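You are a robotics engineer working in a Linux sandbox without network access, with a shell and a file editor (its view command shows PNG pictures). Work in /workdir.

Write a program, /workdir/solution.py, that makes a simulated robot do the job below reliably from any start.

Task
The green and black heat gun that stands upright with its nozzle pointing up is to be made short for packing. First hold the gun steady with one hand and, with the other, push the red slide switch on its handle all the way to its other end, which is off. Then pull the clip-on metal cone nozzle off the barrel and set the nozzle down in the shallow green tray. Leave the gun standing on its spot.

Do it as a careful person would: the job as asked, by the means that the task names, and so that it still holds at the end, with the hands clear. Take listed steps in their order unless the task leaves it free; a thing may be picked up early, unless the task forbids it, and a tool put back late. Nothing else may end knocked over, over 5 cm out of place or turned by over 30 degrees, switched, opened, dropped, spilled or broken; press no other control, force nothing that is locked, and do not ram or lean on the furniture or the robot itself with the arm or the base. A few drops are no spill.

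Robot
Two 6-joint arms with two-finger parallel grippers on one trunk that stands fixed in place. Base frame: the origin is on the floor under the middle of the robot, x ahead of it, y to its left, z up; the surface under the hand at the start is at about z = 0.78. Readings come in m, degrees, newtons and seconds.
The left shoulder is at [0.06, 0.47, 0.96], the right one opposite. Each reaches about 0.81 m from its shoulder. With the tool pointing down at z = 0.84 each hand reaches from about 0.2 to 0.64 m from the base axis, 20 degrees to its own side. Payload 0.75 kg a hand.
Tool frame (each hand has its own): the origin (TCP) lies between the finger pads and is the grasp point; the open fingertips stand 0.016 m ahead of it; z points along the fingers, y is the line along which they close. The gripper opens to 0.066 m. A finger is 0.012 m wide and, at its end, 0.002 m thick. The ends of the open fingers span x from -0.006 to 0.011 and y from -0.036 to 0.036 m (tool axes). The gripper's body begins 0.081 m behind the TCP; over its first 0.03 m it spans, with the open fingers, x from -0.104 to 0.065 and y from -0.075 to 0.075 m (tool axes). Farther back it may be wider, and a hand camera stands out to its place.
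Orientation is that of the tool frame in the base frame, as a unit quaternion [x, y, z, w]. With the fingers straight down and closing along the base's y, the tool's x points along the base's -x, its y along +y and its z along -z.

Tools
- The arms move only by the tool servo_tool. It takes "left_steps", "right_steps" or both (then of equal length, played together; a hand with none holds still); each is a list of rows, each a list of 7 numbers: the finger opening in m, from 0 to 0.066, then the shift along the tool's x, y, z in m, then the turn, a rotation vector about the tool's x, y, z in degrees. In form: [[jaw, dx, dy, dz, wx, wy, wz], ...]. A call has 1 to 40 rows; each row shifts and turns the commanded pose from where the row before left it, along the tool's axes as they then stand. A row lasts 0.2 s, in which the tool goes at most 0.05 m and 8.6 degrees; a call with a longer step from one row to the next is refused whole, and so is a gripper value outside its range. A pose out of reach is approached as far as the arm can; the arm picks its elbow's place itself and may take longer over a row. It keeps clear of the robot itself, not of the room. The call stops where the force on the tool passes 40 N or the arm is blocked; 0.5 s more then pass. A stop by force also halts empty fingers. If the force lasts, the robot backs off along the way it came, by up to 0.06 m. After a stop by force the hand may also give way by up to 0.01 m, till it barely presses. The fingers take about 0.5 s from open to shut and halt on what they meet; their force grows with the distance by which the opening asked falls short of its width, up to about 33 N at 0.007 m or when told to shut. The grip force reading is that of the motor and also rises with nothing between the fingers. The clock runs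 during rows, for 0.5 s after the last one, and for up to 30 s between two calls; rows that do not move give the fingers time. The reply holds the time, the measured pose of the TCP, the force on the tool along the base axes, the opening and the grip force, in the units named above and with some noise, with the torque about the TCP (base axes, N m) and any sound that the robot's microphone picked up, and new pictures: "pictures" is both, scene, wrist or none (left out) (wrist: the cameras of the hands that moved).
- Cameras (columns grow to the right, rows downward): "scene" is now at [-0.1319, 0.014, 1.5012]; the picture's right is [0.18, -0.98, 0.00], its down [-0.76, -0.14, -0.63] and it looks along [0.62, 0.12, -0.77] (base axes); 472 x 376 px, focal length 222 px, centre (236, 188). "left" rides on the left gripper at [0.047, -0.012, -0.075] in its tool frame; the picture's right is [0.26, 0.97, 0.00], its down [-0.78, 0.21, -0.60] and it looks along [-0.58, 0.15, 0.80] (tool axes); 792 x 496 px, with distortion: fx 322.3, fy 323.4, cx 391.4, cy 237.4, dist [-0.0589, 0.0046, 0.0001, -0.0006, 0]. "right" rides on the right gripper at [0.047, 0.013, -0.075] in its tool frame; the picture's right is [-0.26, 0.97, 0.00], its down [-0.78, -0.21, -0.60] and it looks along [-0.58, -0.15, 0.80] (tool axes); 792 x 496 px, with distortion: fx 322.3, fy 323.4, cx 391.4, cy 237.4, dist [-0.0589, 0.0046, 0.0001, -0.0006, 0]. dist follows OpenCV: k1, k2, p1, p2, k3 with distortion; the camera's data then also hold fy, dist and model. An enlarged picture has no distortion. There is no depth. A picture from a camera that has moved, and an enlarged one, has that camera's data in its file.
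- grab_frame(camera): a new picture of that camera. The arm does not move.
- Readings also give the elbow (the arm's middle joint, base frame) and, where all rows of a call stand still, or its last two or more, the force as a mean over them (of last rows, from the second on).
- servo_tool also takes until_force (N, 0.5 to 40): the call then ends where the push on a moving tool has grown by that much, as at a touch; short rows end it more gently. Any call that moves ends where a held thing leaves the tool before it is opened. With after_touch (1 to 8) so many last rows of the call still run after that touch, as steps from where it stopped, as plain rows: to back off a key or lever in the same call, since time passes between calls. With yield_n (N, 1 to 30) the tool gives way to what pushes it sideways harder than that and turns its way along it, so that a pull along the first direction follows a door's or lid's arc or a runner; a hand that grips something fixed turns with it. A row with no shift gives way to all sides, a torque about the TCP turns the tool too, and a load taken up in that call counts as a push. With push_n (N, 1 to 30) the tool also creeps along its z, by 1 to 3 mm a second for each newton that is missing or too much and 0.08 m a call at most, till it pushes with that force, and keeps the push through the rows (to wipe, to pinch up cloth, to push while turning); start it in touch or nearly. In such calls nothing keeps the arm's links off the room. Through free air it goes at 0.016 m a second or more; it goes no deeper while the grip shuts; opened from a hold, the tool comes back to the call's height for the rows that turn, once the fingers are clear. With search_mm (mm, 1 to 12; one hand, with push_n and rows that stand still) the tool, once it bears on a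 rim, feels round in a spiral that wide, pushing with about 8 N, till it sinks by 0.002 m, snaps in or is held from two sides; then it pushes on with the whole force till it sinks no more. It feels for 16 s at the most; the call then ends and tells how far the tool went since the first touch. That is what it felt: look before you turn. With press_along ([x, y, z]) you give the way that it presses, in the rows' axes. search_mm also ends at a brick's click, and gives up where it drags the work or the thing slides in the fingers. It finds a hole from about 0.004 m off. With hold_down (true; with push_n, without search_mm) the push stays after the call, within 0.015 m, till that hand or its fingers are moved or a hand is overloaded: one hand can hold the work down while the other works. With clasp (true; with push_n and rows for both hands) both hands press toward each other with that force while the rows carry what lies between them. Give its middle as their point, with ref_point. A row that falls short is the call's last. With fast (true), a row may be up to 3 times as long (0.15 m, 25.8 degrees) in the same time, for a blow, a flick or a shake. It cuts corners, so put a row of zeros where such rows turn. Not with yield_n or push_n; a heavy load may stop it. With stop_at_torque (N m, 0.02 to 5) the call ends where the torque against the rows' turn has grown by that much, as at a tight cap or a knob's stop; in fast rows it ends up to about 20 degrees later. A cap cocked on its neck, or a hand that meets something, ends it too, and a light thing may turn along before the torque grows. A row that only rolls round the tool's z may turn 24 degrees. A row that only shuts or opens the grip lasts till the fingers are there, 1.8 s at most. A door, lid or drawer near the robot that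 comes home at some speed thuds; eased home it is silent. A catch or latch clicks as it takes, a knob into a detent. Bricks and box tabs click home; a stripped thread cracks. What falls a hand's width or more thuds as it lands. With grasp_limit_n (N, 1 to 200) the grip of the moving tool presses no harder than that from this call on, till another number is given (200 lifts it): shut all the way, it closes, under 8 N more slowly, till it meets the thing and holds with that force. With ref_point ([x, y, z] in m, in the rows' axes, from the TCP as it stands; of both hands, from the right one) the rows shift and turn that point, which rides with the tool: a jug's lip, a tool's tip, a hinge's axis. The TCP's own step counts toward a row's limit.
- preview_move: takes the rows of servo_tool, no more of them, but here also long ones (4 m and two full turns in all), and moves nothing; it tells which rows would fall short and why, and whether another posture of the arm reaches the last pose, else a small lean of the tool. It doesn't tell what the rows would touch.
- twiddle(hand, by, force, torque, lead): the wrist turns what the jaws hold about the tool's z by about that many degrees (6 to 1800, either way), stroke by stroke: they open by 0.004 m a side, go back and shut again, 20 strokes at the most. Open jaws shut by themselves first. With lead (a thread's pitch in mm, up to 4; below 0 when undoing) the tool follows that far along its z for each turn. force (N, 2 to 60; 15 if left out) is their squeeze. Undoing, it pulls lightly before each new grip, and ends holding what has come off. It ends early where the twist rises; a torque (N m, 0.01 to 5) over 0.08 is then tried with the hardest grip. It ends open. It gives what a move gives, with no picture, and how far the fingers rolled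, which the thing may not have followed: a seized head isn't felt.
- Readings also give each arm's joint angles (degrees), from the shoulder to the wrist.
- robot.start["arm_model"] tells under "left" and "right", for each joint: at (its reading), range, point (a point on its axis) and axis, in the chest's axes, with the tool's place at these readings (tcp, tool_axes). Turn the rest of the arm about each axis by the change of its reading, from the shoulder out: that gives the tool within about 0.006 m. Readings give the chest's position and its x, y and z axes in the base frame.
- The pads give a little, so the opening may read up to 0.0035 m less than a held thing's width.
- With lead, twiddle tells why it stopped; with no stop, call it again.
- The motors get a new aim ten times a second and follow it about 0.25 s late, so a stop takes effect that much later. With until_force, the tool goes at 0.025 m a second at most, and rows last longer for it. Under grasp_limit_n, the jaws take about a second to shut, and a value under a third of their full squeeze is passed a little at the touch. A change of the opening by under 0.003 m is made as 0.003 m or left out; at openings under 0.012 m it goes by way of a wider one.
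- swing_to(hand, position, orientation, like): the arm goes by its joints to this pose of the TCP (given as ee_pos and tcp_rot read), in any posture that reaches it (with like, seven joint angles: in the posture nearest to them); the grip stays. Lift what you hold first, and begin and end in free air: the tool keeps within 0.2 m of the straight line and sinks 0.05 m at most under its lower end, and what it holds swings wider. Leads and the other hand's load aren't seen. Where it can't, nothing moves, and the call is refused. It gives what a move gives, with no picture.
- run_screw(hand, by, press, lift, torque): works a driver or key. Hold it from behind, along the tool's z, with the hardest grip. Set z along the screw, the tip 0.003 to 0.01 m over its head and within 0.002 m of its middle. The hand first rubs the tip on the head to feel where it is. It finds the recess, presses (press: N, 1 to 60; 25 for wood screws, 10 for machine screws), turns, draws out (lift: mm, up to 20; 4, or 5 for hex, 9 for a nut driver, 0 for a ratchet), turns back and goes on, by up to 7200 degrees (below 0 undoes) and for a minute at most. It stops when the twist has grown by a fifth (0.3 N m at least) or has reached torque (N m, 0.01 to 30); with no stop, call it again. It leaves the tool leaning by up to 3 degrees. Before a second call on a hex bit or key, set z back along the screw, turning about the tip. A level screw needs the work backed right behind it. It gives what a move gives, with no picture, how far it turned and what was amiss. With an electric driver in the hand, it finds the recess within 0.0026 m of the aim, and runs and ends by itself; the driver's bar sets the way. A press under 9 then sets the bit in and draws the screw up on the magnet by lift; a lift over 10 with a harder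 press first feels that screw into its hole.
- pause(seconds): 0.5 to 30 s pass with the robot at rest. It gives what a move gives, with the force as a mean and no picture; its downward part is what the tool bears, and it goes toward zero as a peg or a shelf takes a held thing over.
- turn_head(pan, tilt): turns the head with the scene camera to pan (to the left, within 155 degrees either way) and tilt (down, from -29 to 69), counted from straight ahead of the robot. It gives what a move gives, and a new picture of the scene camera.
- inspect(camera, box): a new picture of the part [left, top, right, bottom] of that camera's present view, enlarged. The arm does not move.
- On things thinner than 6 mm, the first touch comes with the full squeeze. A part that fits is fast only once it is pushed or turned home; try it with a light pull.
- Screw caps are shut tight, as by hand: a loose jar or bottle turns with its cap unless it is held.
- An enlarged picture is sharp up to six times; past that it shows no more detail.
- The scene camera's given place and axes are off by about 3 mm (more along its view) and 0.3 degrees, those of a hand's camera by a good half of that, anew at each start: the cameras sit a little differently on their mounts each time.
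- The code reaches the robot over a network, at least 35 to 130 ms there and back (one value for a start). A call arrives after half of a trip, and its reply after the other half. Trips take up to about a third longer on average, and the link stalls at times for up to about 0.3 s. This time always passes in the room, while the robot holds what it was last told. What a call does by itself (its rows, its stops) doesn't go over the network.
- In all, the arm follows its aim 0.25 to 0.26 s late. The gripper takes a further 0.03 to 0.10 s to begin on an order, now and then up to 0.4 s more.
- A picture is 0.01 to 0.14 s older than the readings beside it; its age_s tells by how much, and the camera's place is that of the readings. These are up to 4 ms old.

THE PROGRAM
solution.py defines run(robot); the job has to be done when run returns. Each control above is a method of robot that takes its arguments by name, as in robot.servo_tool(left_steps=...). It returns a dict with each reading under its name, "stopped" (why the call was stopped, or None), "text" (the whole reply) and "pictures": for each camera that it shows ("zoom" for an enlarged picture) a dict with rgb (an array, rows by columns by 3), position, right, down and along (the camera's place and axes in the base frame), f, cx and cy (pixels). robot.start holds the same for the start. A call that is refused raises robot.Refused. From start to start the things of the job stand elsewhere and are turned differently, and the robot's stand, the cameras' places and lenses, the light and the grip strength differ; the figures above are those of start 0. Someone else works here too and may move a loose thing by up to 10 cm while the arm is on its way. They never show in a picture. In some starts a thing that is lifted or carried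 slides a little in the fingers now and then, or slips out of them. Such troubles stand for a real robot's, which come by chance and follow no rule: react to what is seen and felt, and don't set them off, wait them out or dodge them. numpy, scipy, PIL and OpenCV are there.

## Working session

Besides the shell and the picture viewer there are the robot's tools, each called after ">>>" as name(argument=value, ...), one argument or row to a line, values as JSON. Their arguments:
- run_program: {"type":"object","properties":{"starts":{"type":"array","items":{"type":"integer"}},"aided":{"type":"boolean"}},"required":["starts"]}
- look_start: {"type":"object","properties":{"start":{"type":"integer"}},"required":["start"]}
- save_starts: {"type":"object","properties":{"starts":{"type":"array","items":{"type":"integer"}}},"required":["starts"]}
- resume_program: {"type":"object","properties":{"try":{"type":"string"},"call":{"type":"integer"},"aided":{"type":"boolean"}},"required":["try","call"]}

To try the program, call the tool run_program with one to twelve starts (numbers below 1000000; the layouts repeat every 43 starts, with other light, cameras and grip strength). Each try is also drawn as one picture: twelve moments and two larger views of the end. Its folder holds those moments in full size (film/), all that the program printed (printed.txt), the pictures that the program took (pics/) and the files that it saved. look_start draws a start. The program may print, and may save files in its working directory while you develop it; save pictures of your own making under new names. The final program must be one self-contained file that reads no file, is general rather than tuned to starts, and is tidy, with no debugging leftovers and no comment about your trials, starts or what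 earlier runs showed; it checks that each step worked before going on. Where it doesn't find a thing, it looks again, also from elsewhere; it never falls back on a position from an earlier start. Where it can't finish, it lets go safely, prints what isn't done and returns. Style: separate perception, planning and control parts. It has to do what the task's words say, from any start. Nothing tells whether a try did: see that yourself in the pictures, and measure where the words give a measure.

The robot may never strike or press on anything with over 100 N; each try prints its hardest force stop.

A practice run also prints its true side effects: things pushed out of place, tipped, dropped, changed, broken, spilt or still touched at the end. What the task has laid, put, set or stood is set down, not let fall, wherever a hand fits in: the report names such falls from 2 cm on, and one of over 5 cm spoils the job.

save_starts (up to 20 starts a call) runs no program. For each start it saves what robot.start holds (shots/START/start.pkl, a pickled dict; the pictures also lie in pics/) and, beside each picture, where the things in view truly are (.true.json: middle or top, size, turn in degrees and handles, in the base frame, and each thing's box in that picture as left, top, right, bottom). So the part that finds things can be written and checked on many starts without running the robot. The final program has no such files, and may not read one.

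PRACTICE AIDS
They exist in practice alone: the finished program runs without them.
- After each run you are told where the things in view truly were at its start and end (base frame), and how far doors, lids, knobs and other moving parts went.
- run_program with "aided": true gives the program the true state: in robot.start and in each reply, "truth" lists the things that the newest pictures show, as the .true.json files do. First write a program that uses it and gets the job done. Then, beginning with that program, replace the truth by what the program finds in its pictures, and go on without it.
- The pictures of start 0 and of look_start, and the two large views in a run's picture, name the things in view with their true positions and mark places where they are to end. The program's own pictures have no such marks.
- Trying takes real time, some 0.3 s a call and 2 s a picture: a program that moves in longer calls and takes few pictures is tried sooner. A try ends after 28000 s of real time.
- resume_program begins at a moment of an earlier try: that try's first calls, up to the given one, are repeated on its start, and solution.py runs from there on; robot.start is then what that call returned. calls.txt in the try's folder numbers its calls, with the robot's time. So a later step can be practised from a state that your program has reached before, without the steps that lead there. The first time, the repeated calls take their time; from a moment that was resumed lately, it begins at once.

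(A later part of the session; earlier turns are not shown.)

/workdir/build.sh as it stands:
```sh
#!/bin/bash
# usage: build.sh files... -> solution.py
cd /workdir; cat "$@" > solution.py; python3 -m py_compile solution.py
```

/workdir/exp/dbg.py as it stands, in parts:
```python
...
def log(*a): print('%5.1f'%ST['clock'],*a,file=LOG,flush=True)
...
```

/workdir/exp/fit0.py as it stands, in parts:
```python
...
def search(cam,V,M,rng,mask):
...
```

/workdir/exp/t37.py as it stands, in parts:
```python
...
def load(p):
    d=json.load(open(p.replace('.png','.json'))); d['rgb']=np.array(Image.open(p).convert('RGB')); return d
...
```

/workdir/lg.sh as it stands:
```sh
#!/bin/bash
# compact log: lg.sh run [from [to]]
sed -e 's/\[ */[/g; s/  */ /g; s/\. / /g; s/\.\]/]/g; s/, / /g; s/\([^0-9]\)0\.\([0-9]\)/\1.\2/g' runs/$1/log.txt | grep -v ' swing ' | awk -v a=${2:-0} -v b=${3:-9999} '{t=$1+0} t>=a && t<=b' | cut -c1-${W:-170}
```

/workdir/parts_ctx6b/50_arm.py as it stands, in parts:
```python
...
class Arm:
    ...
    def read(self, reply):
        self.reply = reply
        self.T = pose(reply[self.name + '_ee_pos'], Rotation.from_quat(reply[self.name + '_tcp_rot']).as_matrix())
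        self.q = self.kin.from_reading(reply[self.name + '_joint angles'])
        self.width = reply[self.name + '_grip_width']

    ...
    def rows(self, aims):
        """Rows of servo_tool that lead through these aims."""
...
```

```bash
cd /workdir; cat parts/40_plan.py; cat exp/dbg.py; cat res.sh dev.sh
```

```text
# ----------------------------------------------------------------------------------------------
# Planning. Every option has a cost: about 1 for each thing that is tight, infinite if unsafe.
# ----------------------------------------------------------------------------------------------

OPEN = 0.066
STANDOFF = 0.1
PULL_LIFT = 0.05
HOVER = 0.07
PARK = np.radians([0, -25, 85, 0, 105, 0])
OTHER = {'left': 'right', 'right': 'left'}


class World:
    """What was last seen on the bench, and the tool poses at which something has gone wrong."""

    def __init__(self, bench, gun, tray, clutter, failures):
        self.bench, self.gun, self.tray, self.clutter, self.failures = bench, gun, tray, clutter, failures

    def things(self):
        return self.clutter + tray_walls(self.tray)

    def room(self):
        shelf = upright_box([self.bench.far - 0.02, -2, BENCH + 0.47], [2, 2, 2])
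        stand = upright_box([-1, -2, 0], [0.18, 2, BENCH + 0.045])
        return Solid([upright_box([-1, -2, 0], [2, 2, BENCH]), shelf, stand] + self.things())

    def with_gun_at(self, gun):
        return World(self.bench, gun, self.tray, self.clutter, self.failures)

    def doubt(self, T):
        """The cost of trying again much what has failed before."""
        return sum(np.exp(-np.sum((T - other)[:3, :3] ** 2) / 0.5 - np.sum((T - other)[:3, 3] ** 2) / 0.05 ** 2)
                   for other in self.failures)


def tightness(value, least, ample):
    return np.inf if value < least else 2 * (max(ample - value, 0) / (ample - least)) ** 2


def postures_through(kin, poses):
    """The best unbroken series of postures through the poses, and its cost."""
    margin, best = np.radians(10), (np.inf, None)
    for first in kin.solutions(poses[0], margin):
        series = [first]
        for T in poses[1:]:
            q = kin.nearest(T, series[-1], margin)
            if q is None or np.abs(q - series[-1]).max() > np.radians(45):
                break
            series.append(q)
        else:
            angles = np.degrees(series)
            cost = (tightness(np.abs(angles[:, 4]).min(), 17, 32) + 1.5 * tightness(angles[:, 2].min(), 47, 80)
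                    + tightness(np.min(175 - np.abs(angles[:, [3, 5]])), 10, 30) + 0.3 * (angles[0, 3] / 120) ** 2)
            best = min(best, (cost, series), key=lambda option: option[0])
    return best


class Stance:
    """A way for one arm to work on a thing. The grip is the tool's pose in the thing's frame;
    the postures lead from there back to where the approach begins. The fingers come with an
    opening and may shut to a width."""

    def __init__(self, kin, grip, poses, opening, cost, width=None):
        self.kin, self.grip, self.T = kin, grip, poses[0]
        self.opening, self.width = opening, width or opening
        strain, self.postures = postures_through(kin, poses)
        self.cost = cost + strain

    def balls(self):
        return [arm_balls(self.kin, q, self.opening) for q in self.postures]

    def sweep(self):
        return np.vstack([part for parts in self.balls for part in parts])

    def add_clearance(self, room, gun, low=False):
        """Adds the cost of what is near. Low work brings the fingers down to the bench."""
        fingers, body = (np.vstack(part) for part in zip(*self.balls))
        self.cost += tightness(gun.gap(body), 0.012, 0.03)
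        if low:
            shutting = [finger_balls(round(width, 3)) for width in np.arange(self.width, self.opening, 0.008)]
            fingers = np.vstack([fingers] + [placed(self.T, balls) for balls in shutting])
            self.cost += (tightness(room.gap(body), 0.008, 0.025) + tightness(gun.gap(fingers), 0.004, 0.03)
                          + tightness(Solid(room.boxes[1:]).gap(fingers), 0.001, 0.02))
        else:
            self.cost += tightness(room.gap(self.sweep()), 0.018, 0.04)


def cheapest(stances, count):
    return sorted((s for s in stances if s.cost < np.inf), key=lambda s: s.cost)[:count]


def clear_ones(stances, world, count, low=False):
    for stance in stances:
        stance.cost += world.doubt(stance.T)
    room, gun, stances = world.room(), gun_solid(world.gun), cheapest(stances, 5 * count)
    for stance in stances:
        stance.add_clearance(room, gun, low)
    return cheapest(stances, count)


def approach_poses(T):
    return [backed(T, distance) for distance in np.linspace(0, STANDOFF, 4)]


def headings_from(kin, point, widest):
    return heading(point - kin.shoulder) + np.radians(np.arange(-widest, widest + 1, 15))


def barrel_holds(kin, world, also_at=()):
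    """Ways to hold the gun round its barrel, where it stands and at these further places.
    The forearm's roll is soft, so a hold is the steadier the less a vertical force twists it."""
    azimuths, stances = headings_from(kin, world.gun[:3, 3], 60), []
    for azimuth, pitch, roll in itertools.product(azimuths, (-10, 0, 12, 24), (0, np.pi)):
        R = tool_axes(azimuth, np.radians(pitch), roll)
        grip = inv(world.gun) @ pose(world.gun[:3, 3] + 0.175 * UP - R @ [FINGER_TIP[0], 0, -0.004], R)
        cost = 0.3 * ((pitch - 6) / 18) ** 2
        for place in also_at:
            cost += sum(s.cost for s in clear_ones([Stance(kin, grip, approach_poses(place @ grip), OPEN, 0)],
                                                   world.with_gun_at(place), 1)) or np.inf
        stance = Stance(kin, grip, approach_poses(world.gun @ grip), OPEN, cost)
        if stance.cost < np.inf:
            stance.cost += (kin.jacobian(stance.postures[0])[2, 3] / 0.13) ** 2
            stances.append(stance)
    return clear_ones(stances, world, 24)


@functools.lru_cache(maxsize=1)
def push_grips():
    """Poses in the gun's frame at which the shut fingertips just touch the back of the switch. The cost
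    grows as a touch that is a little off gets glancing, or as the hand comes near the gun."""
    switch = pose(SWITCH_ON, np.column_stack([SLIDE, np.cross(SLIDE_NORMAL, SLIDE), SLIDE_NORMAL]))
    normals = unit([(1, a, b) for a in np.linspace(-2, 2, 33) for b in np.linspace(-2, 2, 33)])
    extent = (apply(inv(switch), switch_part(0)[0]) @ -normals.T).max(axis=0)
    asides = np.outer(np.arange(-6, 7), [0, 0.001, 0])
    errors = np.array([(0, 0, 0), (0, 0.003, 0), (0, -0.003, 0), (0, 0, 0.0025)])
    tip = np.vstack(finger_pieces(0.0)[::3]) - FINGER_TIP
    gun, fingers, grips = Solid(gun_solid(np.eye(4)).boxes[:-1]), finger_balls(0.0), []
    for angles in itertools.product(range(0, 360, 15), range(15, 80, 10), range(0, 360, 20)):
        R = tool_axes(*np.radians(angles))
        corners = tip @ R.T @ switch[:3, :3]
        offsets = asides + [0, 0, -0.0035 - corners[:, 2].min()]
        if offsets[0, 2] > 0.0037:
            continue
        touch = -(extent + (corners @ normals.T).max(axis=0) + (offsets[:, None] + errors) @ normals.T) / normals[:, 0]
        square = normals[touch.argmax(axis=2), 0]
        best = np.argmax(square.min(axis=1) + square.mean(axis=1) - 5 * np.abs(asides[:, 1]))
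        grip = pose(apply(switch, offsets[best] + [touch[best, 0].max(), 0, 0]) - R @ FINGER_TIP, R)
        end = shifted(grip, SWITCH_TRAVEL * SLIDE)
        cost = (2 * tightness(square[best].min(), 0.7, 1.0) + tightness(gun.gap(placed(end, HAND_BALLS)), 0.014, 0.035)
                + tightness(gun.gap(placed(end, fingers[fingers[:, 2] < -0.01])), 0.004, 0.012))
        if cost < np.inf:
            grips.append((grip, cost))
    return grips


def switch_pushes(kin, world):
    stances = []
    for grip, cost in push_grips():
        T = world.gun @ grip
        poses = [world.gun @ shifted(grip, SWITCH_TRAVEL * SLIDE)] + approach_poses(T)[1:]
        stances.append(Stance(kin, grip, poses, 0.0, cost))
    return clear_ones(stances, world, 50)


def nozzle_pulls(kin, world):
    """Ways to pull the nozzle by its collar. A steep hand can later set it down more upright."""
    pinch, stances = np.array([FINGER_TIP[0], 0, 0.0065]), []
    lower_edge = np.array([(np.interp(-z, -FINGER[:, 0], FINGER[:, 2]), 0, z) for z in (0.016, -0.012)]) - pinch
    for azimuth, pitch in itertools.product(headings_from(kin, world.gun[:3, 3], 60), range(0, 41, 8)):
        R = tool_axes(azimuth, np.radians(pitch), 0)
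        height = max(CAGE_TOP + 0.003 - (lower_edge @ R[2]).min(), NOZZLE_FOOT + COLLAR[2])
        T = pose(world.gun[:3, 3] + height * UP - R @ pinch, R)
        poses = [shifted(T, PULL_LIFT * UP)] + approach_poses(T)
        stances.append(Stance(kin, inv(world.gun) @ T, poses, OPEN, 0.6 * ((40 - pitch) / 30) ** 2))
    return clear_ones(stances, world, 24)


def nozzle_picks(kin, world, nozzle):
    """Ways to take a loose nozzle with the fingertips just clear of what it rests on: by its collar
    or, where that is hemmed in, by its spout."""
    floor, stances = nozzle_part(nozzle)[0][:, 2].min(), []
    for part, width, opening, extra in ((COLLAR, COLLAR_WIDTH, OPEN, 0), (COLLAR, COLLAR_WIDTH, 0.05, 1),
                                        (SPOUT, SPOUT_WIDTH, 0.024, 2.5)):
        tips = np.vstack(finger_pieces(opening)[::3])
        for spin, swing in itertools.product(np.radians(np.arange(0, 360, 15)), repeat=2):
            R = nozzle[:3, :3] @ rot([0, 0, spin]) @ rot([0, swing, 0])
            if R[2, 2] > -0.6 or abs(R[2, 1]) > 0.65:
                continue
            T = pose(apply(nozzle, part) - FINGER_TIP[0] * R[:, 0], R)
            back = max(0, (floor + 0.002 - apply(T, tips)[:, 2].min()) / -R[2, 2])
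            axis = R.T @ nozzle[:3, 2]
            lean = np.degrees(np.arctan2(axis[0], -axis[2]))
            for depth in {back, max(back, 0.01)}:
                cost = (extra + 3 * R[2, 1] ** 2 + tightness(-depth, -0.013, -0.004)
                        + tilt_cost(lean - np.clip(lean, -50, 35)) + min(carry_cost(kin, world), 4))
                grip = backed(T, depth)
                stances.append(Stance(kin, inv(nozzle) @ grip, approach_poses(grip), opening, cost, width))
    return clear_ones(stances, world, 200, low=True)


def search_points(world, spacing):
    """Points to look at along the bench: the tray, then those near the gun first."""
    strip = [np.array([(world.bench.near + world.bench.far) / 2, y, BENCH]) for y in np.arange(-0.6, 0.7, spacing)]
    return [world.tray[:3, 3]] + sorted(strip, key=lambda point: abs(point[1] - world.gun[1, 3]))


def lookouts(kin, world, point):
    """Ways to aim a hand's camera down at a point."""
    stances = []
    for azimuth, pitch, away in itertools.product(headings_from(kin, point, 45), (45, 60, 75), (0.26, 0.34)):
        R = tool_axes(azimuth, np.radians(pitch), np.pi)
        T = pose(point - R @ (HAND_CAMERA + away * HAND_SIGHT), R)
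        stances.append(Stance(kin, T, [T], OPEN, 4 * (1 + R[2] @ HAND_SIGHT)))
    return clear_ones(stances, world, 10, low=True)


def tilt_cost(degrees):
    return (degrees / 22) ** 2


def nozzle_layings(kin, world, nozzle, spots):
    """Ways to stand the nozzle, held at this pose in the tool's frame, at one of the spots (point, cost).
    It may come down tilted, for it swivels upright between the fingers as it is pressed down."""
    tips, collar, stances = np.vstack(finger_pieces(COLLAR_WIDTH)[::3]), apply(nozzle, COLLAR), []
    for point, cost in spots:
        for azimuth, pitch, roll in itertools.product(headings_from(kin, point, 75), range(40, 91, 5), (0, np.pi)):
            R = tool_axes(azimuth, np.radians(pitch), roll)
            T = pose(point - R @ collar + max(COLLAR[2], ((collar - tips) @ R[2]).max()) * UP, R)
            stances.append(Stance(kin, T, [shifted(T, up * UP) for up in (0, HOVER / 2, HOVER)],
                                  COLLAR_WIDTH, cost + tilt_cost(tilt_of(T @ nozzle))))
    return clear_ones(stances, world, 150, low=True)


def tray_spots(world):
    return [(apply(world.tray, [x, y, TRAY_FLOOR]), 0.6 * np.hypot(x / 0.12, y / 0.085))
            for x in (-0.05, 0, 0.05) for y in (-0.025, 0, 0.025)]


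def bench_spots(world):
    """Free spots on the bench, those in the middle between the arms first."""
    things = Solid(world.things() + gun_solid(world.gun).boxes)
    points = [np.array([x, y, BENCH]) for x in np.linspace(world.bench.near + 0.07, world.bench.far - 0.07, 3)
              for y in np.arange(-0.3, 0.31, 0.06)]
    return [(point, 10 * abs(point[1])) for point in points if things.gap(np.array([[*point, 0.05]])) > 0
            and not in_tray(world.tray, point)]


def in_tray(tray, point):
    return bool(np.all(np.abs(apply(inv(tray), point)[:2]) < TRAY_HALF - 0.01))


def best_beside(stances, balls):
    """The cost and the best of the stances while the other arm stands at these balls."""
    best = (np.inf, None)
    for stance in stances:
        if stance.cost < best[0]:
            cost = stance.cost + tightness(ball_gap(stance.sweep(), balls), 0.022, 0.05)
            best = min(best, (cost, stance), key=lambda option: option[0])
    return best


def plan_either_arm(kins, ways):
    """The cost, the arm and the best of the stances that ways gives for each arm."""
    return min(((stance.cost, name, stance) for name, kin in kins.items() for stance in ways(kin)),
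               key=lambda option: option[0], default=(np.inf, None, None))


def plan_hold(kins, world, tasks):
    """The cost, the arm and the hold that best let the other arm do the first task. The later tasks
    count too, but can have another hold."""
    regrip, options = 1.5, []
    for name, kin in kins.items():
        ways = [task(kins[OTHER[name]], world) for task in tasks]
        for hold in barrel_holds(kin, world):
            costs = [best_beside(stances, np.vstack(hold.balls[0]))[0] + (carry_cost(kins[OTHER[name]], world)
                     if task is nozzle_pulls else 0) for task, stances in zip(tasks, ways)]
            options.append((name, hold, np.array(costs)))
    if not options:
        return np.inf, None, None
    anew = regrip + np.min([hold.cost + costs for _, hold, costs in options], axis=0)
    return min(((hold.cost + costs[0] + np.minimum(costs, anew)[1:].sum(), name, hold)
                for name, hold, costs in options), key=lambda option: option[0])


def carry_cost(kin, world):
    return tightness(-np.linalg.norm(world.tray[:2, 3] - kin.shoulder[:2]), -0.7, -0.55)


def nearer_places(kins, world):
    """Free places near the gun's own at which both arms reach it better, the best first."""
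    x, y, yaw = *world.gun[:2, 3], heading(world.gun[:, 0])
    outline = np.array([(0, 0, 0.02, 0.043), (0.06, 0, 0.03, 0.025), (0.11, 0, 0.02, 0.025),
                        (0.155, -0.024, 0.02, 0.016), (0.155, 0.024, 0.02, 0.016)])
    things, options = Solid(world.things()), []
    nearest = min(things.gap(placed(world.gun, outline)), 0.015)
    for dx, dy, turn in itertools.product(np.arange(-3, 4) * 0.025, np.arange(-9, 10) * 0.02, np.radians([-25, 0, 25])):
        place = standing(x + dx, y + dy, yaw + turn)
        feet = placed(place, outline)
        reach = max(np.linalg.norm(place[:2, 3] - kin.shoulder[:2]) for kin in kins.values())
        if (np.hypot(dx, dy) > 0.02 and np.min(feet[:, 0] - feet[:, 3]) > world.bench.near + 0.005
                and np.max(feet[:, 0] + feet[:, 3]) < world.bench.far - 0.005 and things.gap(feet) > 0.015
                and min(things.gap(placed(T, outline)) for T in line(world.gun, place, 0.02, 8)) >= nearest):
            options.append((np.hypot(dx, dy) + 0.05 * abs(turn) + 4 * max(reach - 0.72, 0), place))
    return [place for _, place in sorted(options, key=lambda option: option[0])]


def plan_shift(kins, world, place):
    """The cost, the arm and the hold with which to move the gun to a place."""
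    return plan_either_arm(kins, lambda kin: barrel_holds(kin, world, [place]))


def plan_nearer(kins, world, tasks):
    """The cost of the tasks after a move of the gun, and the place to move it to."""
    best, tried = (np.inf, None), []
    for place in nearer_places(kins, world):
        if all(np.abs(place - other).max() > 0.035 for other in tried):
            tried.append(place)
            cost = plan_hold(kins, world.with_gun_at(place), tasks)[0] + 0.5 * plan_shift(kins, world, place)[0]
            best = min(best, (cost, place), key=lambda option: option[0])
            if best[0] < 3.5 + 0.5 * len(tried) or len(tried) == 15:
                break
    return best


def plan_route(kin, start, goal, opening, world, other, load):
    """Postures that lead from start to goal by straight joint moves, clear of the room, the gun
    and the other arm's balls. The load is given as balls in the tool's frame."""
    room, gun = world.room(), gun_solid(world.gun)

    def gaps(q):
        balls = np.vstack([*arm_balls(kin, q, opening), placed(kin.forward(q)[0], load)])
        return np.array([room.gap(balls), gun.gap(balls), ball_gap(balls, other)])

    wanted = np.minimum([0.045, 0.04, 0.05], np.minimum(gaps(start), gaps(goal)) - 0.004)

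    def free(q):
        return kin.forward(q)[0][0, 3] > 0.12 and np.all(gaps(q) > wanted)

    def clear(a, b):
        count = 3 + int(np.abs((b - a) * [1, 1, 1, 0.4, 0.4, 0.2]).max() / np.radians(2))
        return all(free(q) for q in random.permutation(np.linspace(a, b, count)[1:-1]))

    random = np.random.default_rng(0)
    if clear(start, goal):
        return short_swings(kin, start, goal)
    nodes = np.array([start, goal] + [q for q in via_postures(kin, start, goal, random) if free(q)])
    lengths = cdist(*[nodes * [1, 1, 1, 0.5, 0.5, 0.3]] * 2) + 0.5
    checked = set()
    for _ in range(1500):
        before = dijkstra(lengths, indices=1, return_predecessors=True)[1]
        if before[0] < 0:
            break
        route = [0]
        while route[-1] != 1:
            route.append(before[route[-1]])
        for a, b in zip(route, route[1:]):
            if (a, b) not in checked and not clear(nodes[a], nodes[b]):
                lengths[a, b] = lengths[b, a] = 0
                break
            checked.add((a, b))
        else:
            return [q for a, b in zip(route, route[1:]) for q in short_swings(kin, nodes[a], nodes[b])]
    raise Trouble('there is no free way for the arm')


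def via_postures(kin, start, goal, random):
    """Postures to go by: drawn back from either end, folded up as when parked, or in between."""
    vias = [kin.nearest(shifted(backed(kin.forward(q)[0], back), up * UP), q, np.radians(5)) for q in (start, goal)
            for back, up in ((0.06, 0.02), (0, 0.08), (0.06, 0.1), (0.12, 0.06), (0.04, 0.2), (0.12, 0.2))]
    for along in np.linspace(0, 1, 120):
        q = start + along * (goal - start)
        q[1:3] += random.uniform() * (PARK[1:3] - q[1:3])
        vias.append(q + np.radians([15, 10, 15, 20, 20, 10]) * random.normal(size=6))
    low, high = kin.limits.T + np.radians([[8], [-8]])
    return [q for q in vias if q is not None and np.all((q > low) & (q < high)) and q[2] > 0.8 and abs(q[4]) > 0.15]


def short_swings(kin, a, b):
    """Splits a joint move until the tool stays near a straight line in each piece."""
    postures = np.linspace(a, b, 9)
    path = np.array([kin.forward(q)[0][:3, 3] for q in postures])
    stray, dip = np.abs(path - np.linspace(path[0], path[-1], 9)).max(), path[[0, -1], 2].min() - path[:, 2].min()
    if stray < 0.09 and dip < 0.025:
        return [b]
    middle = max(postures[3:6], key=lambda q: abs(q[4]))
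    return short_swings(kin, a, middle) + short_swings(kin, middle, b)


# ---- development logging only ----
import pickle, traceback, time as _time
from PIL import Image
np.set_printoptions(precision=4, suppress=True, linewidth=200)
MOV=open('moves.txt','w'); LOG=open('log.txt','w'); ST={'n':0,'truth':{}, 'clock':0,'views':[]}
def log(*a): print('%5.1f'%ST['clock'],*a,file=LOG,flush=True)
def tstr():
    tr=ST['truth']; g=tr.get('standing heat gun',{}); n=tr.get('clip-on cone nozzle',{})
    return f"g{g.get('centre')} y{g.get('yaw')} t{g.get('tilt')} sw{tr.get('standing heat gun switch',{}).get('now')} n{n.get('centre')} t{n.get('tilt')}" if tr else ''
class Spy:
    def __init__(s,r): s.r=r; s.start=r.start; s.Refused=r.Refused; s.n=0
    def __getattr__(s,k):
        f=getattr(s.r,k)
        def g(**kw):
            try: r=f(**kw)
            except s.Refused as e: k!='swing_to' and log('REFUSED',k,e); raise
            s.n+=1; r.setdefault("text",""); ST['clock']=r.get('clock',ST['clock']); ST['call']=s.n
            for th in r.get('truth',[]): ST['truth'][th['name']+('T' if 'top' in th else '')]=th
            for h in ('left','right'):
                if h+'_steps' in kw and k=='servo_tool': print(s.n,'%.1f'%ST['clock'],h[0],len(kw[h+'_steps']),np.round(r[h+'_ee_pos'],4),np.round(r[h+'_joint angles'],1)[[0,1,3,4,5,6]],'F',np.round(r[h+'_contact_force']),r[h+'_grip_width'],np.round(1000*np.sum(np.array(kw[h+'_steps'])[:,1:4],axis=0),1),file=MOV,flush=True)
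            if r.get('stopped') or r.get('heard'): log('  !',s.n,k,r.get('stopped'),r.get('heard'))
            odd=[l for l in r['text'].split('\n') if 'short' in l or 'out of reach' in l]
            if odd: log('  ?',s.n,k,odd)
            return r
        return g
def overlay(view,shape,place,txt,k=1):
    im=(255*(np.clip(view.rgb,0,255)/255.)**0.7).astype(np.uint8); im[view.cover<9]=im[view.cover<9]*[1,0.75,0.75]
    if shape is not None:
        for u in view.pixels(apply(place,shape.outline(view,place,3)[0])): cv2.circle(im,(int(round(u[0])),int(round(u[1]))),0 if k==1 else 1,(255,255,0),-1)
    ST['n']+=1; cv2.putText(im,f"{ST['n']} {txt}",(4,22),0,0.7,(0,255,255),2); Image.fromarray(im).save(f"ov{ST['n']:03d}.jpg",quality=88); return ST['n']
def wrap(cls,name,after=None,before=None):
    f=getattr(cls,name)
    def g(self,*a,**k):
        if before: before(self,*a,**k)
        r=f(self,*a,**k)
        if after: after(self,r,*a,**k)
        return r
    setattr(cls,name,g)
def desc(s,frame):
    R=(frame@s.grip)[:3,:3]; az=heading(R[:,2]); p=np.arcsin(-R[2,2]); R0=tool_axes(az,p,0); roll=np.arctan2(R[:,0]@R0[:,1],R[:,0]@R0[:,0])
    return '%.1f(az%.0f p%.0f r%.0f) q%s'%(s.cost,np.degrees(az),np.degrees(p),np.degrees(roll),np.round(np.degrees(s.postures[0])).astype(int))
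FITS=[]
_rp,_sp=refine_pose,search_pose
def refine_pose(*a,**k):
    f=_rp(*a,**k); FITS.append(f); return f
_track=Job.track
def track(self,arm,view,shape,prior,first=False):
    FITS.clear()
    try: p=_track(self,arm,view,shape,prior,first); f=[f for f in FITS if f.place is p][0]
    except Trouble as e: err=e; p=None; f=max(FITS,key=lambda f:f.share,default=Fit(prior,0,0))
    d=f.place@inv(prior); n=overlay(view,shape,f.place,'%s %.2f %d'%(arm.name,f.share,f.support))
    ST['views'].append(dict(n=n,call=ST['call'],T=view.T,hand=arm.T,width=arm.width,prior=prior,place=f.place,first=first,name=arm.name,slid=self.slid,on=self.nozzle_on,noz=shape is NOZZLE))
    log('  ov',n,arm.name[0],'%.2f'%f.share,f.support,len(FITS),np.round(1000*(apply(d,arm.T[:3,3])-arm.T[:3,3]),1),np.round(np.degrees(rotvec(d[:3,:3])),1),'F',np.round(arm.reply[arm.name+'_contact_force']),tstr() if ST.get('pushing') else '')
    if p is None: raise err
    return p
Job.track=track
_fg=fit_gun
def fit_gun(view,shape,place,widest):
    f=_fg(view,shape,place,widest); n=overlay(view,shape,f.place,'scene %.2f %d'%(f.share,f.support))
    log('  scene ov',n,'%.2f'%f.share,f.support,f.place[:2,3],'yaw %.1f'%(np.degrees(heading(f.place[:,0]))+90),tstr()); return f
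_fl=fit_loose_nozzle
def fit_loose_nozzle(view,point,floor):
    f=_fl(view,point,floor); n=overlay(view,NOZZLE,f.place,'nozzle %.2f %d'%(f.share,f.support))
    log('  nozzle ov',n,'%.2f'%f.share,f.support,apply(f.place,0.03*UP),f.place[:3,2],tstr()); return f
_sw=switch_position
def switch_position(view,gun):
    s=_sw(view,gun); log('  switch seen',s and round(s,4),tstr()); return s
for nm in ('survey','clear_hands','shift_gun','switch_off','pull_nozzle','pick_nozzle','lay_nozzle','find_nozzle','return_gun'):
    wrap(Job,nm,before=lambda s,*a,nm=nm:log(nm,'call',ST.get('call')))
wrap(Job,'approach',before=lambda s,arm,st,sh,pl,*a,**k:log('approach',arm.name,desc(st,pl)),after=lambda s,r,arm,st,*a,**k:log('  arrived call',ST['call'],tstr()))
wrap(Job,'push',before=lambda s,*a:ST.update(pushing=1),after=lambda s,r,*a:(ST.update(pushing=0),log('  pushed %.4f'%r[1])))
wrap(Job,'plan_laying',after=lambda s,r,sp:log('  laying %.1f'%r[0],desc(r[1],np.eye(4)) if r[1] else '',r[1] and apply(inv(s.world.tray),r[1].T[:3,3])))
_fh=fit_held_nozzle
def fit_held_nozzle(view,tool,held):
    f=_fh(view,tool,held); n=overlay(view,NOZZLE,f.place,'held %.2f %d'%(f.share,f.support)); h=inv(tool)@f.place
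    log('  held ov',n,'%.2f'%f.share,f.support,'tilt %.0f'%tilt_of(f.place),np.round(1000*apply(h,COLLAR),1),'z %.4f'%tool[2,3],tstr()); return f
wrap(Job,'nozzle_is_on_gun',after=lambda s,r:log('  on gun',r,[('%.2f'%f.share,f.support) for f in FITS[-3:]]))
wrap(Job,'survey',after=lambda s,r:ST.get('asked') or (ST.update(asked=1),s.nozzle_is_on_gun()))
_ff=fit_fingers
def fit_fingers(*a):
    r=_ff(*a); log('  fingers',np.round(r[0]*1000,1),round(r[1]**.25)); return r
def plain(job):
    d={k:v for k,v in job.__dict__.items() if k not in('robot','arms','kins','scene','world','holder','carrier')}
    w=job.world
    return dict(d=d,holder=job.holder and job.holder.name,carrier=job.carrier and job.carrier.name,world=w and (w.bench.__dict__,w.gun,w.tray,w.clutter),
        arms={n:(a.jaw,a.aim,a.bias) for n,a in job.arms.items()})
def restore(robot,s):
    job=Job(robot); job.__dict__.update(s['d'])
    job.holder=job.arms.get(s['holder']); job.carrier=job.arms.get(s['carrier'])
    for n,a in job.arms.items(): a.jaw,a.aim,a.bias=s['arms'][n]
    b=Bench.__new__(Bench); b.__dict__.update(s['world'][0]); job.world=World(b,*s['world'][1:],job.failures); job.look(); return job
STATES={}
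def checkpoint(job,*a):
    STATES[ST.get('call')]=pickle.dumps(plain(job)); pickle.dump(STATES,open('states.pkl','wb'))
for nm in ('switch_off','pull_nozzle','pick_nozzle','lay_nozzle','find_nozzle','return_gun'): wrap(Job,nm,before=checkpoint)
wrap(Arm,'grip',after=lambda s,r,o,*a:log('  grip',s.name,o,s.width,s.reply[s.name+'_grip_force'],tstr()))
wrap(Arm,'press',after=lambda s,r,f,*a:log('  press',s.name,np.round(f),'z %.4f'%s.T[2,3],np.round(s.reply.get(s.name+'_mean force',s.reply[s.name+'_contact_force'])),s.width,tstr()))
wrap(Arm,'swing',after=lambda s,r,q,h=4:h==4 and log('  swing',s.name,np.round(np.degrees(q)).astype(int),'off',np.round(np.degrees(s.q-q),1)))
wrap(Arm,'lower_to_touch',after=lambda s,r,m:log('  touched',r,s.T[:3,3],s.width,tstr()))
wrap(Arm,'learn_bias',after=lambda s,r:print('   bias',s.name[0],np.round(np.degrees(s.bias),2),file=MOV))
_aa=Arm.aims_along
def aims_along(self,poses,force=(0,0,0)):
    if np.any(force): log('  force %.0f'%np.linalg.norm(force))
    return _aa(self,poses,force)
Arm.aims_along=aims_along
_ti=Trouble.__init__
def tinit(self,*a): _ti(self,*a); log('TROUBLE',*a,tstr()); print('trouble:',*a)
Trouble.__init__=tinit
_run=run
def run(robot):
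    t0=_time.process_time()
    try: (globals().get('experiment') or _run)(Spy(robot))
    finally: log('end cpu %.0f'%(_time.process_time()-t0),tstr()); pickle.dump(ST['views'],open('views.pkl','wb'))
#!/bin/bash
# res.sh RUN CALL experiment.py : dev build that restores the job's state at a checkpoint (STATE) and runs experiment(robot)
cd /workdir; python3 - "$1" "$2" <<'P' > /tmp/state.py
import sys,pickle,base64,zlib
s=pickle.load(open(f'runs/{sys.argv[1]}/states.pkl','rb'))[int(sys.argv[2])]
print('import base64,zlib\nSTATE=pickle.loads(zlib.decompress(base64.b64decode(%r)))'%base64.b64encode(zlib.compress(s)).decode())
P
./dev.sh /tmp/state.py $3
#!/bin/bash
cd /workdir; ./build.sh parts/*.py exp/dbg.py "$@"
```

```bash
cd /workdir; sed -n 100,110p runs/047_start1085/calls.txt | cut -c1-400; grep -n -A12 '^102 ' runs/047_start1085/moves.txt | cut -c1-200; W=200 ./lg.sh 047_start1085 66 85 | grep -v press | tail -12
```

```text
100 91.4 s servo_tool
101 92.3 s servo_tool
102 93.7 s servo_tool
103 95.2 s servo_tool
104 97.1 s servo_tool
105 98.0 s servo_tool
106 99.4 s servo_tool
107 102.2 s servo_tool
108 103.7 s swing_to
109 105.2 s swing_to
110 106.6 s swing_to
86:102 93.7 l 4 [ 0.4291 -0.1697  1.0351] [ 54.7  47.3  59.6 -50.5 -26.5  50.3] F [  6.  -7. -18.] 0.0394 [-7.1 -0.2 -0.2]
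87-103 95.2 l 4 [ 0.4304 -0.1704  1.0445] [ 54.6  47.2  58.7 -50.  -26.7  50.5] F [ 18. -28. -20.] 0.039 [-7.1 -0.3 -0.1]
88-104 97.1 l 3 [ 0.4331 -0.1709  1.0381] [ 54.5  48.1  58.3 -49.1 -27.1  51.1] F [-10.  18.  16.] 0.039 [65.5  4.6  2.6]
89-105 98.0 r 2 [ 0.4595 -0.1661  0.9589] [ 28.1  22.3 129.1 -26.  -66.   10.4] F [ -1.  -0. -15.] 0.0575 [-30.7  -8.6   2.7]
90-106 99.4 l 4 [ 0.4299 -0.1736  1.03  ] [ 54.6  47.7  56.4 -66.4 -23.1  63.7] F [ 1. -2.  4.] 0.0388 [-38.8  -4.1  -3. ]
91-   bias l [-0.05  1.4   0.04 -0.31 -0.23  1.1 ]
92-107 102.2 l 13 [ 0.4064 -0.1054  1.0233] [ 52.1  34.   82.7 -50.5 -31.4  44.5] F [-9. 12. -2.] 0.0387 [   0.6   -0.  -102.7]
93-112 109.2 r 2 [ 0.4573 -0.1599  0.9632] [ 29.   22.5 128.6 -25.4 -66.9   9.8] F [ 5.  4. -4.] 0.0 [ -6.1 -26.4  -6.1]
94-113 110.2 r 2 [ 0.4572 -0.1599  0.9634] [ 29.   22.5 128.6 -25.5 -67.   10. ] F [-2.  0. -8.] 0.0 [-4.2 -0.3  2.4]
95-114 112.9 r 11 [ 0.3981 -0.2379  0.9629] [ 18.9  15.3 146.7 -34.1 -79.3   7.6] F [  9.   5. -10.] 0.0 [  -3.1    0.6 -102. ]
96-   bias r [ 0.    0.   -0.56  0.    0.    0.25]
 66.6 fingers [1.4 .1 0 ] 69
 66.6 grip left .066 .0658 .1 g[.393 -.138 .906] y-113.0 t0 sw.0 n[.453 -.164 1.046] t0
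 67.8 ov 25 l .66 73 3 [-20.2 -18.8 -3.6] [1.5 -1.3 -2.7] F [1 1 -9] 
 69.9 ov 26 l .67 100 1 [3.4 1.9 .5] [.2 .2 .4] F [-10 15 1] 
 73.6 ov 27 l .65 108 1 [.9 1.3 -.6] [.3 .2 .1] F [8 -13 -6] 
 75.8 ov 28 l .63 117 1 [1.1 .2 -.3] [.2 .1 -.2] F [13 -16 -5] 
 79.0 ov 29 l .63 117 1 [.8 .5 -.5] [.1 -.1 -.3] F [11 -19 -6] 
 79.0 arrived call 90 g[.393 -.138 .906] y-113.0 t0 sw.0 n[.453 -.163 1.046] t0
 80.4 grip left .0 .0394 33.2 g[.393 -.138 .906] y-113.0 t0 sw.0 n[.453 -.163 1.047] t0
```

```bash
cd /workdir; cat > exp/popstat.py <<'E'
import glob,re,sys
for d in sorted(glob.glob('runs/0[3-9]*_start*')):
    try: log=open(d+'/log.txt').read(); mv=open(d+'/moves.txt').read().split('\n')
    except: continue
    for m in re.finditer(r'! (\d+) servo_tool (.*)pop',log):
        n=int(m.group(1)); rows={int(l.split()[0]):l for l in mv if l[:1].isdigit()}
        if n not in rows: continue
        h=rows[n].split()[2]
        mine=[k for k in sorted(rows) if rows[k].split()[2]==h]
        i=mine.index(n)
        def f(k):
            a=[list(map(float,x.split())) for x in re.findall(r'\[([^\]]*)\]',rows[k])]; return a
        z0=min(f(k)[0][2] for k in mine[max(0,i-4):i])
        out=[]
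        for k in mine[i:i+4]:
            a=f(k); out.append('%3.0f F%2.0f j%4.0f'%(1000*(a[0][2]-z0),sum(x*x for x in a[2])**.5,a[1][3]))
        print(d[5:].replace('_start',' ').ljust(9),h,'q5 %3.0f'%f(n)[1][4],'S' if 'stopped' in m.group(2) else ' ',' | '.join(out))
E
python3 exp/popstat.py | tail -75
```

```text
030 10    l q5 -27 S  20 F 2 j -50 |  21 F 6 j -51 |  51 F 7 j -67 |  48 F20 j -50
030 18    l q5 -43    31 F 7 j -65 |  33 F 2 j -65 |  38 F 8 j -76 |  40 F19 j -72
030 19    l q5  32    42 F 6 j  41 |  43 F12 j  41 |  42 F27 j  31 |  42 F20 j  45
030 20    r q5  44    12 F16 j  48 |  13 F 6 j  48 |  37 F 9 j  38 |  40 F14 j  44
030 22    l q5 -27    14 F25 j -47 |  28 F12 j -47 |  39 F 9 j -62 |  40 F19 j -47
030 25    r q5  44    17 F10 j  48 |  24 F10 j  48 |  38 F17 j  39 |  43 F16 j  44
030 27    l q5 -39    19 F 8 j -92 |  33 F20 j -86 | -195 F 8 j  75 | -200 F 6 j  74
030 57    l q5  41    29 F 8 j  74 |  29 F11 j  74 |  38 F10 j  63 |  43 F21 j  69
031 10    l q5 -27 S  19 F 2 j -48 |  20 F16 j -48 |  49 F 9 j -64 |  44 F19 j -50
032 10    l q5 -27    15 F26 j -52 |  29 F15 j -52 |  36 F 8 j -67 |  39 F20 j -51
032 11    l q5  37    13 F10 j  75 |  23 F 4 j  76 |  37 F10 j  64 |  43 F19 j  69
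032 13    l q5  40    27 F 7 j  83 |  28 F 7 j  84 |  38 F 8 j  70 |  40 F18 j  74
032 15    l q5  41    23 F 7 j  60 |  24 F 4 j  60 |  38 F10 j  50 |  41 F19 j  57
032 16    l q5  42    14 F13 j  62 |  15 F 5 j  62 |  37 F 9 j  52 |  42 F18 j  58
032 2     l q5  39    37 F 7 j  88 |  38 F 5 j  88 |  34 F 9 j  74 |  38 F 3 j  81
032 3     l q5  38    26 F 8 j  72 |  27 F 6 j  72 |  40 F 9 j  60 |  42 F17 j  68
032 4     l q5  61    23 F 8 j  68 |  25 F11 j  69 |  38 F 9 j  59 |  43 F20 j  60
032 7     l q5  42    35 F 8 j  92 |  35 F 5 j  92 |  35 F 9 j  78 |  40 F20 j  84
032 9     l q5  73    13 F16 j  55 |  14 F 8 j  55 |  37 F 8 j  48 |  41 F13 j  49
038 17    l q5  75    17 F12 j  65 |  18 F16 j  65 |  37 F10 j  58 |  42 F20 j  57
038 21    r q5  60    18 F 9 j  58 |  18 F 7 j  58 |  26 F10 j  47 |  29 F15 j  46
038 23    l q5  72    28 F 8 j  72 |  30 F12 j  72 |  41 F 8 j  64 |  41 F10 j  63
038 24    l q5  40    24 F 8 j  76 |  24 F 4 j  76 |  35 F 8 j  64 |  40 F17 j  70
038 26    l q5  37    33 F 8 j  86 |  33 F 2 j  86 |  35 F 9 j  72 |  41 F18 j  82
038 28    l q5  44    36 F 6 j  48 |  37 F 8 j  48 |  37 F20 j  37 |  38 F17 j  43
038 29    r q5  32     0 F19 j 145 |   1 F 6 j 146 |   1 F 6 j 146 |   0 F14 j 146
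038 30    l q5 -36     1 F17 j  -4 |   1 F21 j  -4 |   1 F 2 j  -4 |   0 F 2 j  -4
038 31    r q5  73    15 F16 j  53 |  15 F 5 j  53 |  39 F 8 j  46 |  41 F13 j  43
047 1075  l q5  41    36 F 8 j  92 |  34 F 5 j  92 |  38 F 8 j  79 |  40 F20 j  84
047 1077  l q5  41    30 F10 j  90 |  30 F 5 j  90 |  43 F 9 j  78 |  44 F18 j  83
047 1080  l q5 -30    25 F 7 j -46 |  33 F10 j -46 |  38 F 8 j -57 |  43 F18 j -46
047 1083  r q5  74    15 F14 j  54 |  15 F 1 j  54 |  41 F 8 j  48 |  44 F14 j  47
047 1085  l q5 -27    18 F39 j -50 |  12 F26 j -49 |   4 F 5 j -66 |  -3 F15 j -50
047 1087  l q5 -27    46 F 8 j -46 |  46 F10 j -46 |  42 F 9 j -63 |  50 F18 j -49
047 1089  l q5  40    23 F 7 j  77 |  21 F 7 j  76 |  39 F10 j  64 |  44 F18 j  72
047 1091  l q5  36    11 F12 j  66 |  11 F12 j  66 |  43 F 8 j  55 |  47 F18 j  63
047 1095  r q5  72    13 F14 j  51 |  13 F 1 j  51 |  37 F 9 j  45 |  42 F16 j  44
047 1097  l q5 -29    14 F25 j -46 |  31 F 7 j -47 |  39 F 9 j -61 |  39 F19 j -48
047 1100  r q5  45    28 F 6 j  45 |  28 F13 j  45 |  41 F10 j  36 |  38 F15 j  42
047 1106  r q5  74    12 F20 j  53 |  12 F10 j  53 |  36 F10 j  47 |  42 F13 j  44
```

```bash
cd /workdir; python3 - <<'E'
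import pickle
s=pickle.load(open('runs/047_start1085/states.pkl','rb')); print(list(s))
E
cat > exp/t_pop.py <<'E'
def experiment(robot):
    for dx in (0,):
        r=robot.servo_tool(left_steps=[[0,0.0655/2,0.0023,0.0013,0,0,0]]*2+[[0]*7]); print(r['text']); print({k:v for k,v in r.items() if k not in('text','truth','pictures')}.keys())
        r=robot.servo_tool(left_steps=[[0]*7]*2); print(r['text'][:600])
    print(robot.start['text'][:1200])
E
./dev.sh exp/t_pop.py
```

```text
[5, 71, 156, 208]
```

>>> resume_program(
  try="047_start1085",
  call=103,
  aided=true,
)

```text
start 1085: the program ran to its end; ended at 97 s after 2 calls; force stops 0; side effects: gun stand is still touched; gun stand/cap is still touched; picture: runs/048_start1085/film.png
truly, at the start (base frame, m): standing heat gun middle [0.389, -0.134, 0.906], turned -112.0 degrees; standing heat gun switch middle [0.379, -0.13, 0.868], slid to 0.016 (shut 0.0, open 0.016); clip-on cone nozzle middle [0.449, -0.159, 1.046], turned -112.0 degrees; passed tray top [0.524, 0.144, 0.784], turned -100.0 degrees
truly, at the end (base frame, m): standing heat gun middle [0.392, -0.138, 0.906], turned -112.0 degrees; clip-on cone nozzle middle [0.457, -0.161, 1.08], turned -110.0 degrees; passed tray top [0.524, 0.144, 0.784], turned -100.0 degrees; passed tray middle [0.524, 0.144, 0.795], turned -100.0 degrees
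truly, parts that move: standing heat gun switch slides from 0 (shut) to 16 (open) mm: 16 at the start, -0 to 16 on the way, 0 at the end
-31.1, 41.4]
left_elbow: [0.2129, 0.256, 1.1159]
right_ee_pos: [0.4584, -0.1653, 0.9582]
right_tcp_rot: [-0.315, 0.62, 0.306, 0.651]
right_contact_force: [1.9, -5.3, 20.9]
right_ft_torque: [0.33, -0.17, -0.03]
right_grip_width: 0.0575
right_grip_force: 33.0
right_joint angles: [28.1, 22.3, 0.0, 129.0, -26.5, -66.0, 10.5]
right_elbow: [0.209, -0.39, 1.2149]
left joints allow a turn about the tool's z of: [210.0, -130.0]
chest position: [-0.0001, 0.0, 0.96]
chest axes: [[1.0, 0.0, 0.0003], [0.0, 1.0, 0.0], [-0.0003, 0.0, 1.0]]
head pan, tilt: [-4.0, 52.0]
dict_keys(['stopped', 'clock', 'left_ee_pos', 'left_tcp_rot', 'left_contact_force', 'left_ft_torque', 'left_grip_width', 'left_grip_force', 'left_joint angles', 'left_elbow', 'right_ee_pos', 'right_tcp_rot', 'right_contact_force', 'right_ft_torque', 'right_grip_width', 'right_grip_force', 'right_joint angles', 'right_elbow', "left joints allow a turn about the tool's z of", 'chest position', 'chest axes', 'head pan, tilt'])
clock: 97.3
left_ee_pos: [0.4313, -0.1699, 1.0585]
left_tcp_rot: [0.394, 0.528, -0.464, 0.592]
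left_contact_force: [-10.7, 16.9, 3.0]
left_mean force: [-11.67, 17.55, 2.7]
left_ft_torque: [0.32, 0.06, 0.18]
left_grip_width: 0.039
left_grip_force: 32.2
left_joint angles: [54.5, 48.1, 0.0, 58.1, -41.7, -31.1, 41.4]
left_elbow: [0.2129, 0.256, 1.1159]
right_ee_pos: [0.4584, -0.1653, 0.9582]
right_tcp_rot: [-0.315, 0.62, 0.306, 0.651]
right_contact_force: [2.2, -5.1, 21.4]
right_mean force: [1.75, -5.61, 21.14]
right_ft_torque: [0.31, -0.11, 0.04]
right_grip_width: 0.0575
right_grip_force: 32.6
ri
clock: 95.2
left_ee_pos: [0.4305, -0.1703, 1.0446]
left_tcp_rot: [0.406, 0.564, -0.452, 0.559]
left_contact_force: [19.1, -28.5, -20.7]
left_mean force: [13.76, -21.3, -21.09]
left_ft_torque: [0.28, -0.06, 0.15]
left_grip_width: 0.039
left_grip_force: 32.3
left_joint angles: [54.6, 47.2, 0.0, 58.7, -50.0, -26.7, 50.5]
left_elbow: [0.2111, 0.258, 1.12]
right_ee_pos: [0.4584, -0.1654, 0.9583]
right_tcp_rot: [-0.315, 0.62, 0.306, 0.651]
right_contact_force: [1.5, -5.6, 20.5]
right_mean force: [2.1, -5.26, 20.91]
right_ft_torque: [0.4, -0.2, 0.01]
right_grip_width: 0.0575
right_grip_force: 33.0
right_joint angles: [28.1, 22.3, 0.0, 129.1, -26.5, -66.0, 10.5]
right_elbow: [0.209, -0.39, 1.2149]
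left joints allow a turn about the tool's z of: [220.0, -120.0]
chest position: [-0.0001, 0.0, 0.96]
chest axes: [[1.0, 0.0, 0.0002], [0.0, 1.0, 0.0], [-0.0002, 0.0, 1.0]]
head pan, tilt: [-4.0, 52.0]
heard: pop
```

```bash
cd /workdir; cat > exp/t_pop.py <<'E'
def experiment(robot):
    print('\n'.join(l for l in robot.start['text'].split('\n') if not l.startswith(('right','chest','head')))[:1500])
E
./dev.sh exp/t_pop.py
```

```text
(no output)
```

>>> resume_program(
  try="047_start1085",
  call=104,
  aided=true,
)

```text
start 1085: the program ran to its end; ended at 97 s after 0 calls; force stops 0; side effects: gun stand is still touched; gun stand/cap is still touched; picture: runs/049_start1085/film.png
truly, at the start (base frame, m): standing heat gun middle [0.389, -0.134, 0.906], turned -112.0 degrees; standing heat gun switch middle [0.379, -0.13, 0.868], slid to 0.016 (shut 0.0, open 0.016); clip-on cone nozzle middle [0.449, -0.159, 1.046], turned -112.0 degrees; passed tray top [0.524, 0.144, 0.784], turned -100.0 degrees
truly, at the end (base frame, m): standing heat gun middle [0.392, -0.139, 0.906], turned -112.0 degrees; clip-on cone nozzle middle [0.46, -0.165, 1.06], turned -109.0 degrees; passed tray top [0.524, 0.144, 0.784], turned -100.0 degrees; passed tray middle [0.524, 0.144, 0.795], turned -100.0 degrees
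truly, parts that move: standing heat gun switch slides from 0 (shut) to 16 (open) mm: 16 at the start, 16 to 16 on the way, 16 at the end
clock: 97.1
left_ee_pos: [0.4331, -0.1708, 1.0381]
left_tcp_rot: [0.398, 0.569, -0.458, 0.554]
left_contact_force: [-9.2, 17.6, 15.7]
left_ft_torque: [-0.43, 0.12, -0.23]
left_grip_width: 0.039
left_grip_force: 32.0
left_joint angles: [54.5, 48.1, 0.0, 58.3, -49.1, -27.1, 51.1]
left_elbow: [0.213, 0.2559, 1.1161]
left joints allow a turn about the tool's z of: [220.0, -120.0]
```

>>> resume_program(
  try="047_start1085",
  call=106,
  aided=true,
)

```text
start 1085: the program ran to its end; ended at 99 s after 0 calls; force stops 0; side effects: gun stand is still touched; gun stand/cap is still touched; picture: runs/050_start1085/film.png
truly, at the start (base frame, m): standing heat gun middle [0.389, -0.134, 0.906], turned -112.0 degrees; standing heat gun switch middle [0.379, -0.13, 0.868], slid to 0.016 (shut 0.0, open 0.016); clip-on cone nozzle middle [0.449, -0.159, 1.046], turned -112.0 degrees; passed tray top [0.524, 0.144, 0.784], turned -100.0 degrees
truly, at the end (base frame, m): standing heat gun middle [0.395, -0.138, 0.907], turned -113.0 degrees; clip-on cone nozzle middle [0.456, -0.169, 1.054], turned -108.0 degrees; passed tray top [0.524, 0.144, 0.784], turned -100.0 degrees; passed tray middle [0.524, 0.144, 0.795], turned -100.0 degrees
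truly, parts that move: standing heat gun switch slides from 0 (shut) to 16 (open) mm: 16 at the start, 16 to 16 on the way, 16 at the end
clock: 99.4
left_ee_pos: [0.4299, -0.1736, 1.03]
left_tcp_rot: [0.446, 0.581, -0.421, 0.535]
left_contact_force: [1.7, -1.3, 2.1]
left_ft_torque: [-0.43, 0.1, -0.4]
left_grip_width: 0.0388
left_grip_force: 31.5
left_joint angles: [54.6, 47.7, 0.0, 56.4, -66.4, -23.1, 63.7]
left_elbow: [0.212, 0.2559, 1.1181]
left joints allow a turn about the tool's z of: [240.0, -110.0]
```

```bash
cd /workdir; grep -A8 -B4 '^103 \|^10[0-9] .* l 4' runs/032_start10/moves.txt | head -0; grep -n 'pop' runs/032_start10/log.txt runs/031_start10/log.txt runs/030_start10/log.txt | cut -c1-120; python3 - <<'E'
import re
for r in ('032_start10','031_start10'):
    n=int(re.search(r'! (\d+) servo_tool (.*)pop',open(f'runs/{r}/log.txt').read()).group(1))
    for l in open(f'runs/{r}/moves.txt'):
        if l[0].isdigit() and n-1<=int(l.split()[0])<=n+4 and l.split()[2]=='l': print(l.strip())
    print()
E
cat > exp/t_pop.py <<'E'
def experiment(robot):
    def show(r): print(r['clock'],r['left_ee_pos'],r['left_joint angles'],r['left_contact_force'],r['stopped'])
    show(robot.start)
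    for i in range(3): show(robot.pause(seconds=1))
    r=robot.preview_move(left_steps=[[0,0,0,0,0,0,0]]); print(r['text'][:800])
    for i in range(4): show(robot.servo_tool(left_steps=[[0,-0.01,0,0,0,0,0]]+[[0]*7]*2))
E
./dev.sh exp/t_pop.py
```

```text
runs/032_start10/log.txt:91: 95.8   ! 108 servo_tool None pop
runs/031_start10/log.txt:92: 91.2   ! 98 servo_tool stopped in row 4 (left hand): the force on the tool passed its limit
runs/030_start10/log.txt:101: 98.5   ! 105 servo_tool stopped in row 4 (left hand): the force on the tool passed its lim
107 94.5 l 4 [ 0.4267 -0.1683  1.027 ] [ 54.7  47.   60.6 -52.6 -26.3  51.1] F [  1.   1. -23.] 0.0393 [-7.1 -0.2 -0.2]
108 95.8 l 4 [ 0.4278 -0.1693  1.0408] [ 54.5  47.   59.4 -51.6 -27.4  51.3] F [ 10. -14. -19.] 0.0393 [-7.1 -0.2 -0.2]
109 97.0 l 3 [ 0.4273 -0.1681  1.0552] [ 54.4  46.1  59.  -52.4 -27.6  52.1] F [-9. 12.  2.] 0.0393 [69.3  3.4  2.1]
111 99.1 l 3 [ 0.4255 -0.1681  1.062 ] [ 54.4  44.5  57.5 -67.3 -23.7  63. ] F [ 1. -1. -8.] 0.0393 [-42.3  -5.5  -2.1]
112 102.1 l 12 [ 0.4028 -0.0707  1.0653] [ 49.8  26.   89.9 -50.7 -34.4  42.2] F [ 12. -16.  -2.] 0.0393 [  10.7    2.4 -101.1]

97 89.5 l 4 [ 0.4263 -0.1716  1.0324] [ 55.1  47.2  59.9 -49.7 -25.9  49.5] F [ -4.   2. -26.] 0.0385 [-7.1 -0.3 -0.1]
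98 91.2 l 4 [ 0.4292 -0.1715  1.0494] [ 54.9  47.1  58.6 -48.2 -26.8  49.8] F [ 1. -1.  1.] 0.0385 [-7.1 -0.4 -0.1]
99 92.2 l 2 [ 0.428  -0.1718  1.0503] [ 54.9  47.1  58.6 -48.4 -27.2  49.7] F [  7. -14.  -5.] 0.0385 [-24.6  -2.9  -1.1]
101 94.3 l 3 [ 0.4236 -0.1682  1.0793] [ 54.7  43.6  57.3 -64.  -23.5  60.2] F [ 2. -3. -8.] 0.0385 [-34.3  -2.3  -3.6]
102 97.1 l 11 [ 0.3996 -0.0718  1.0744] [ 50.1  25.3  89.8 -50.  -34.6  42.3] F [ 12. -15.  -3.] 0.0385 [ 16.   -1.8 -99.8]
```

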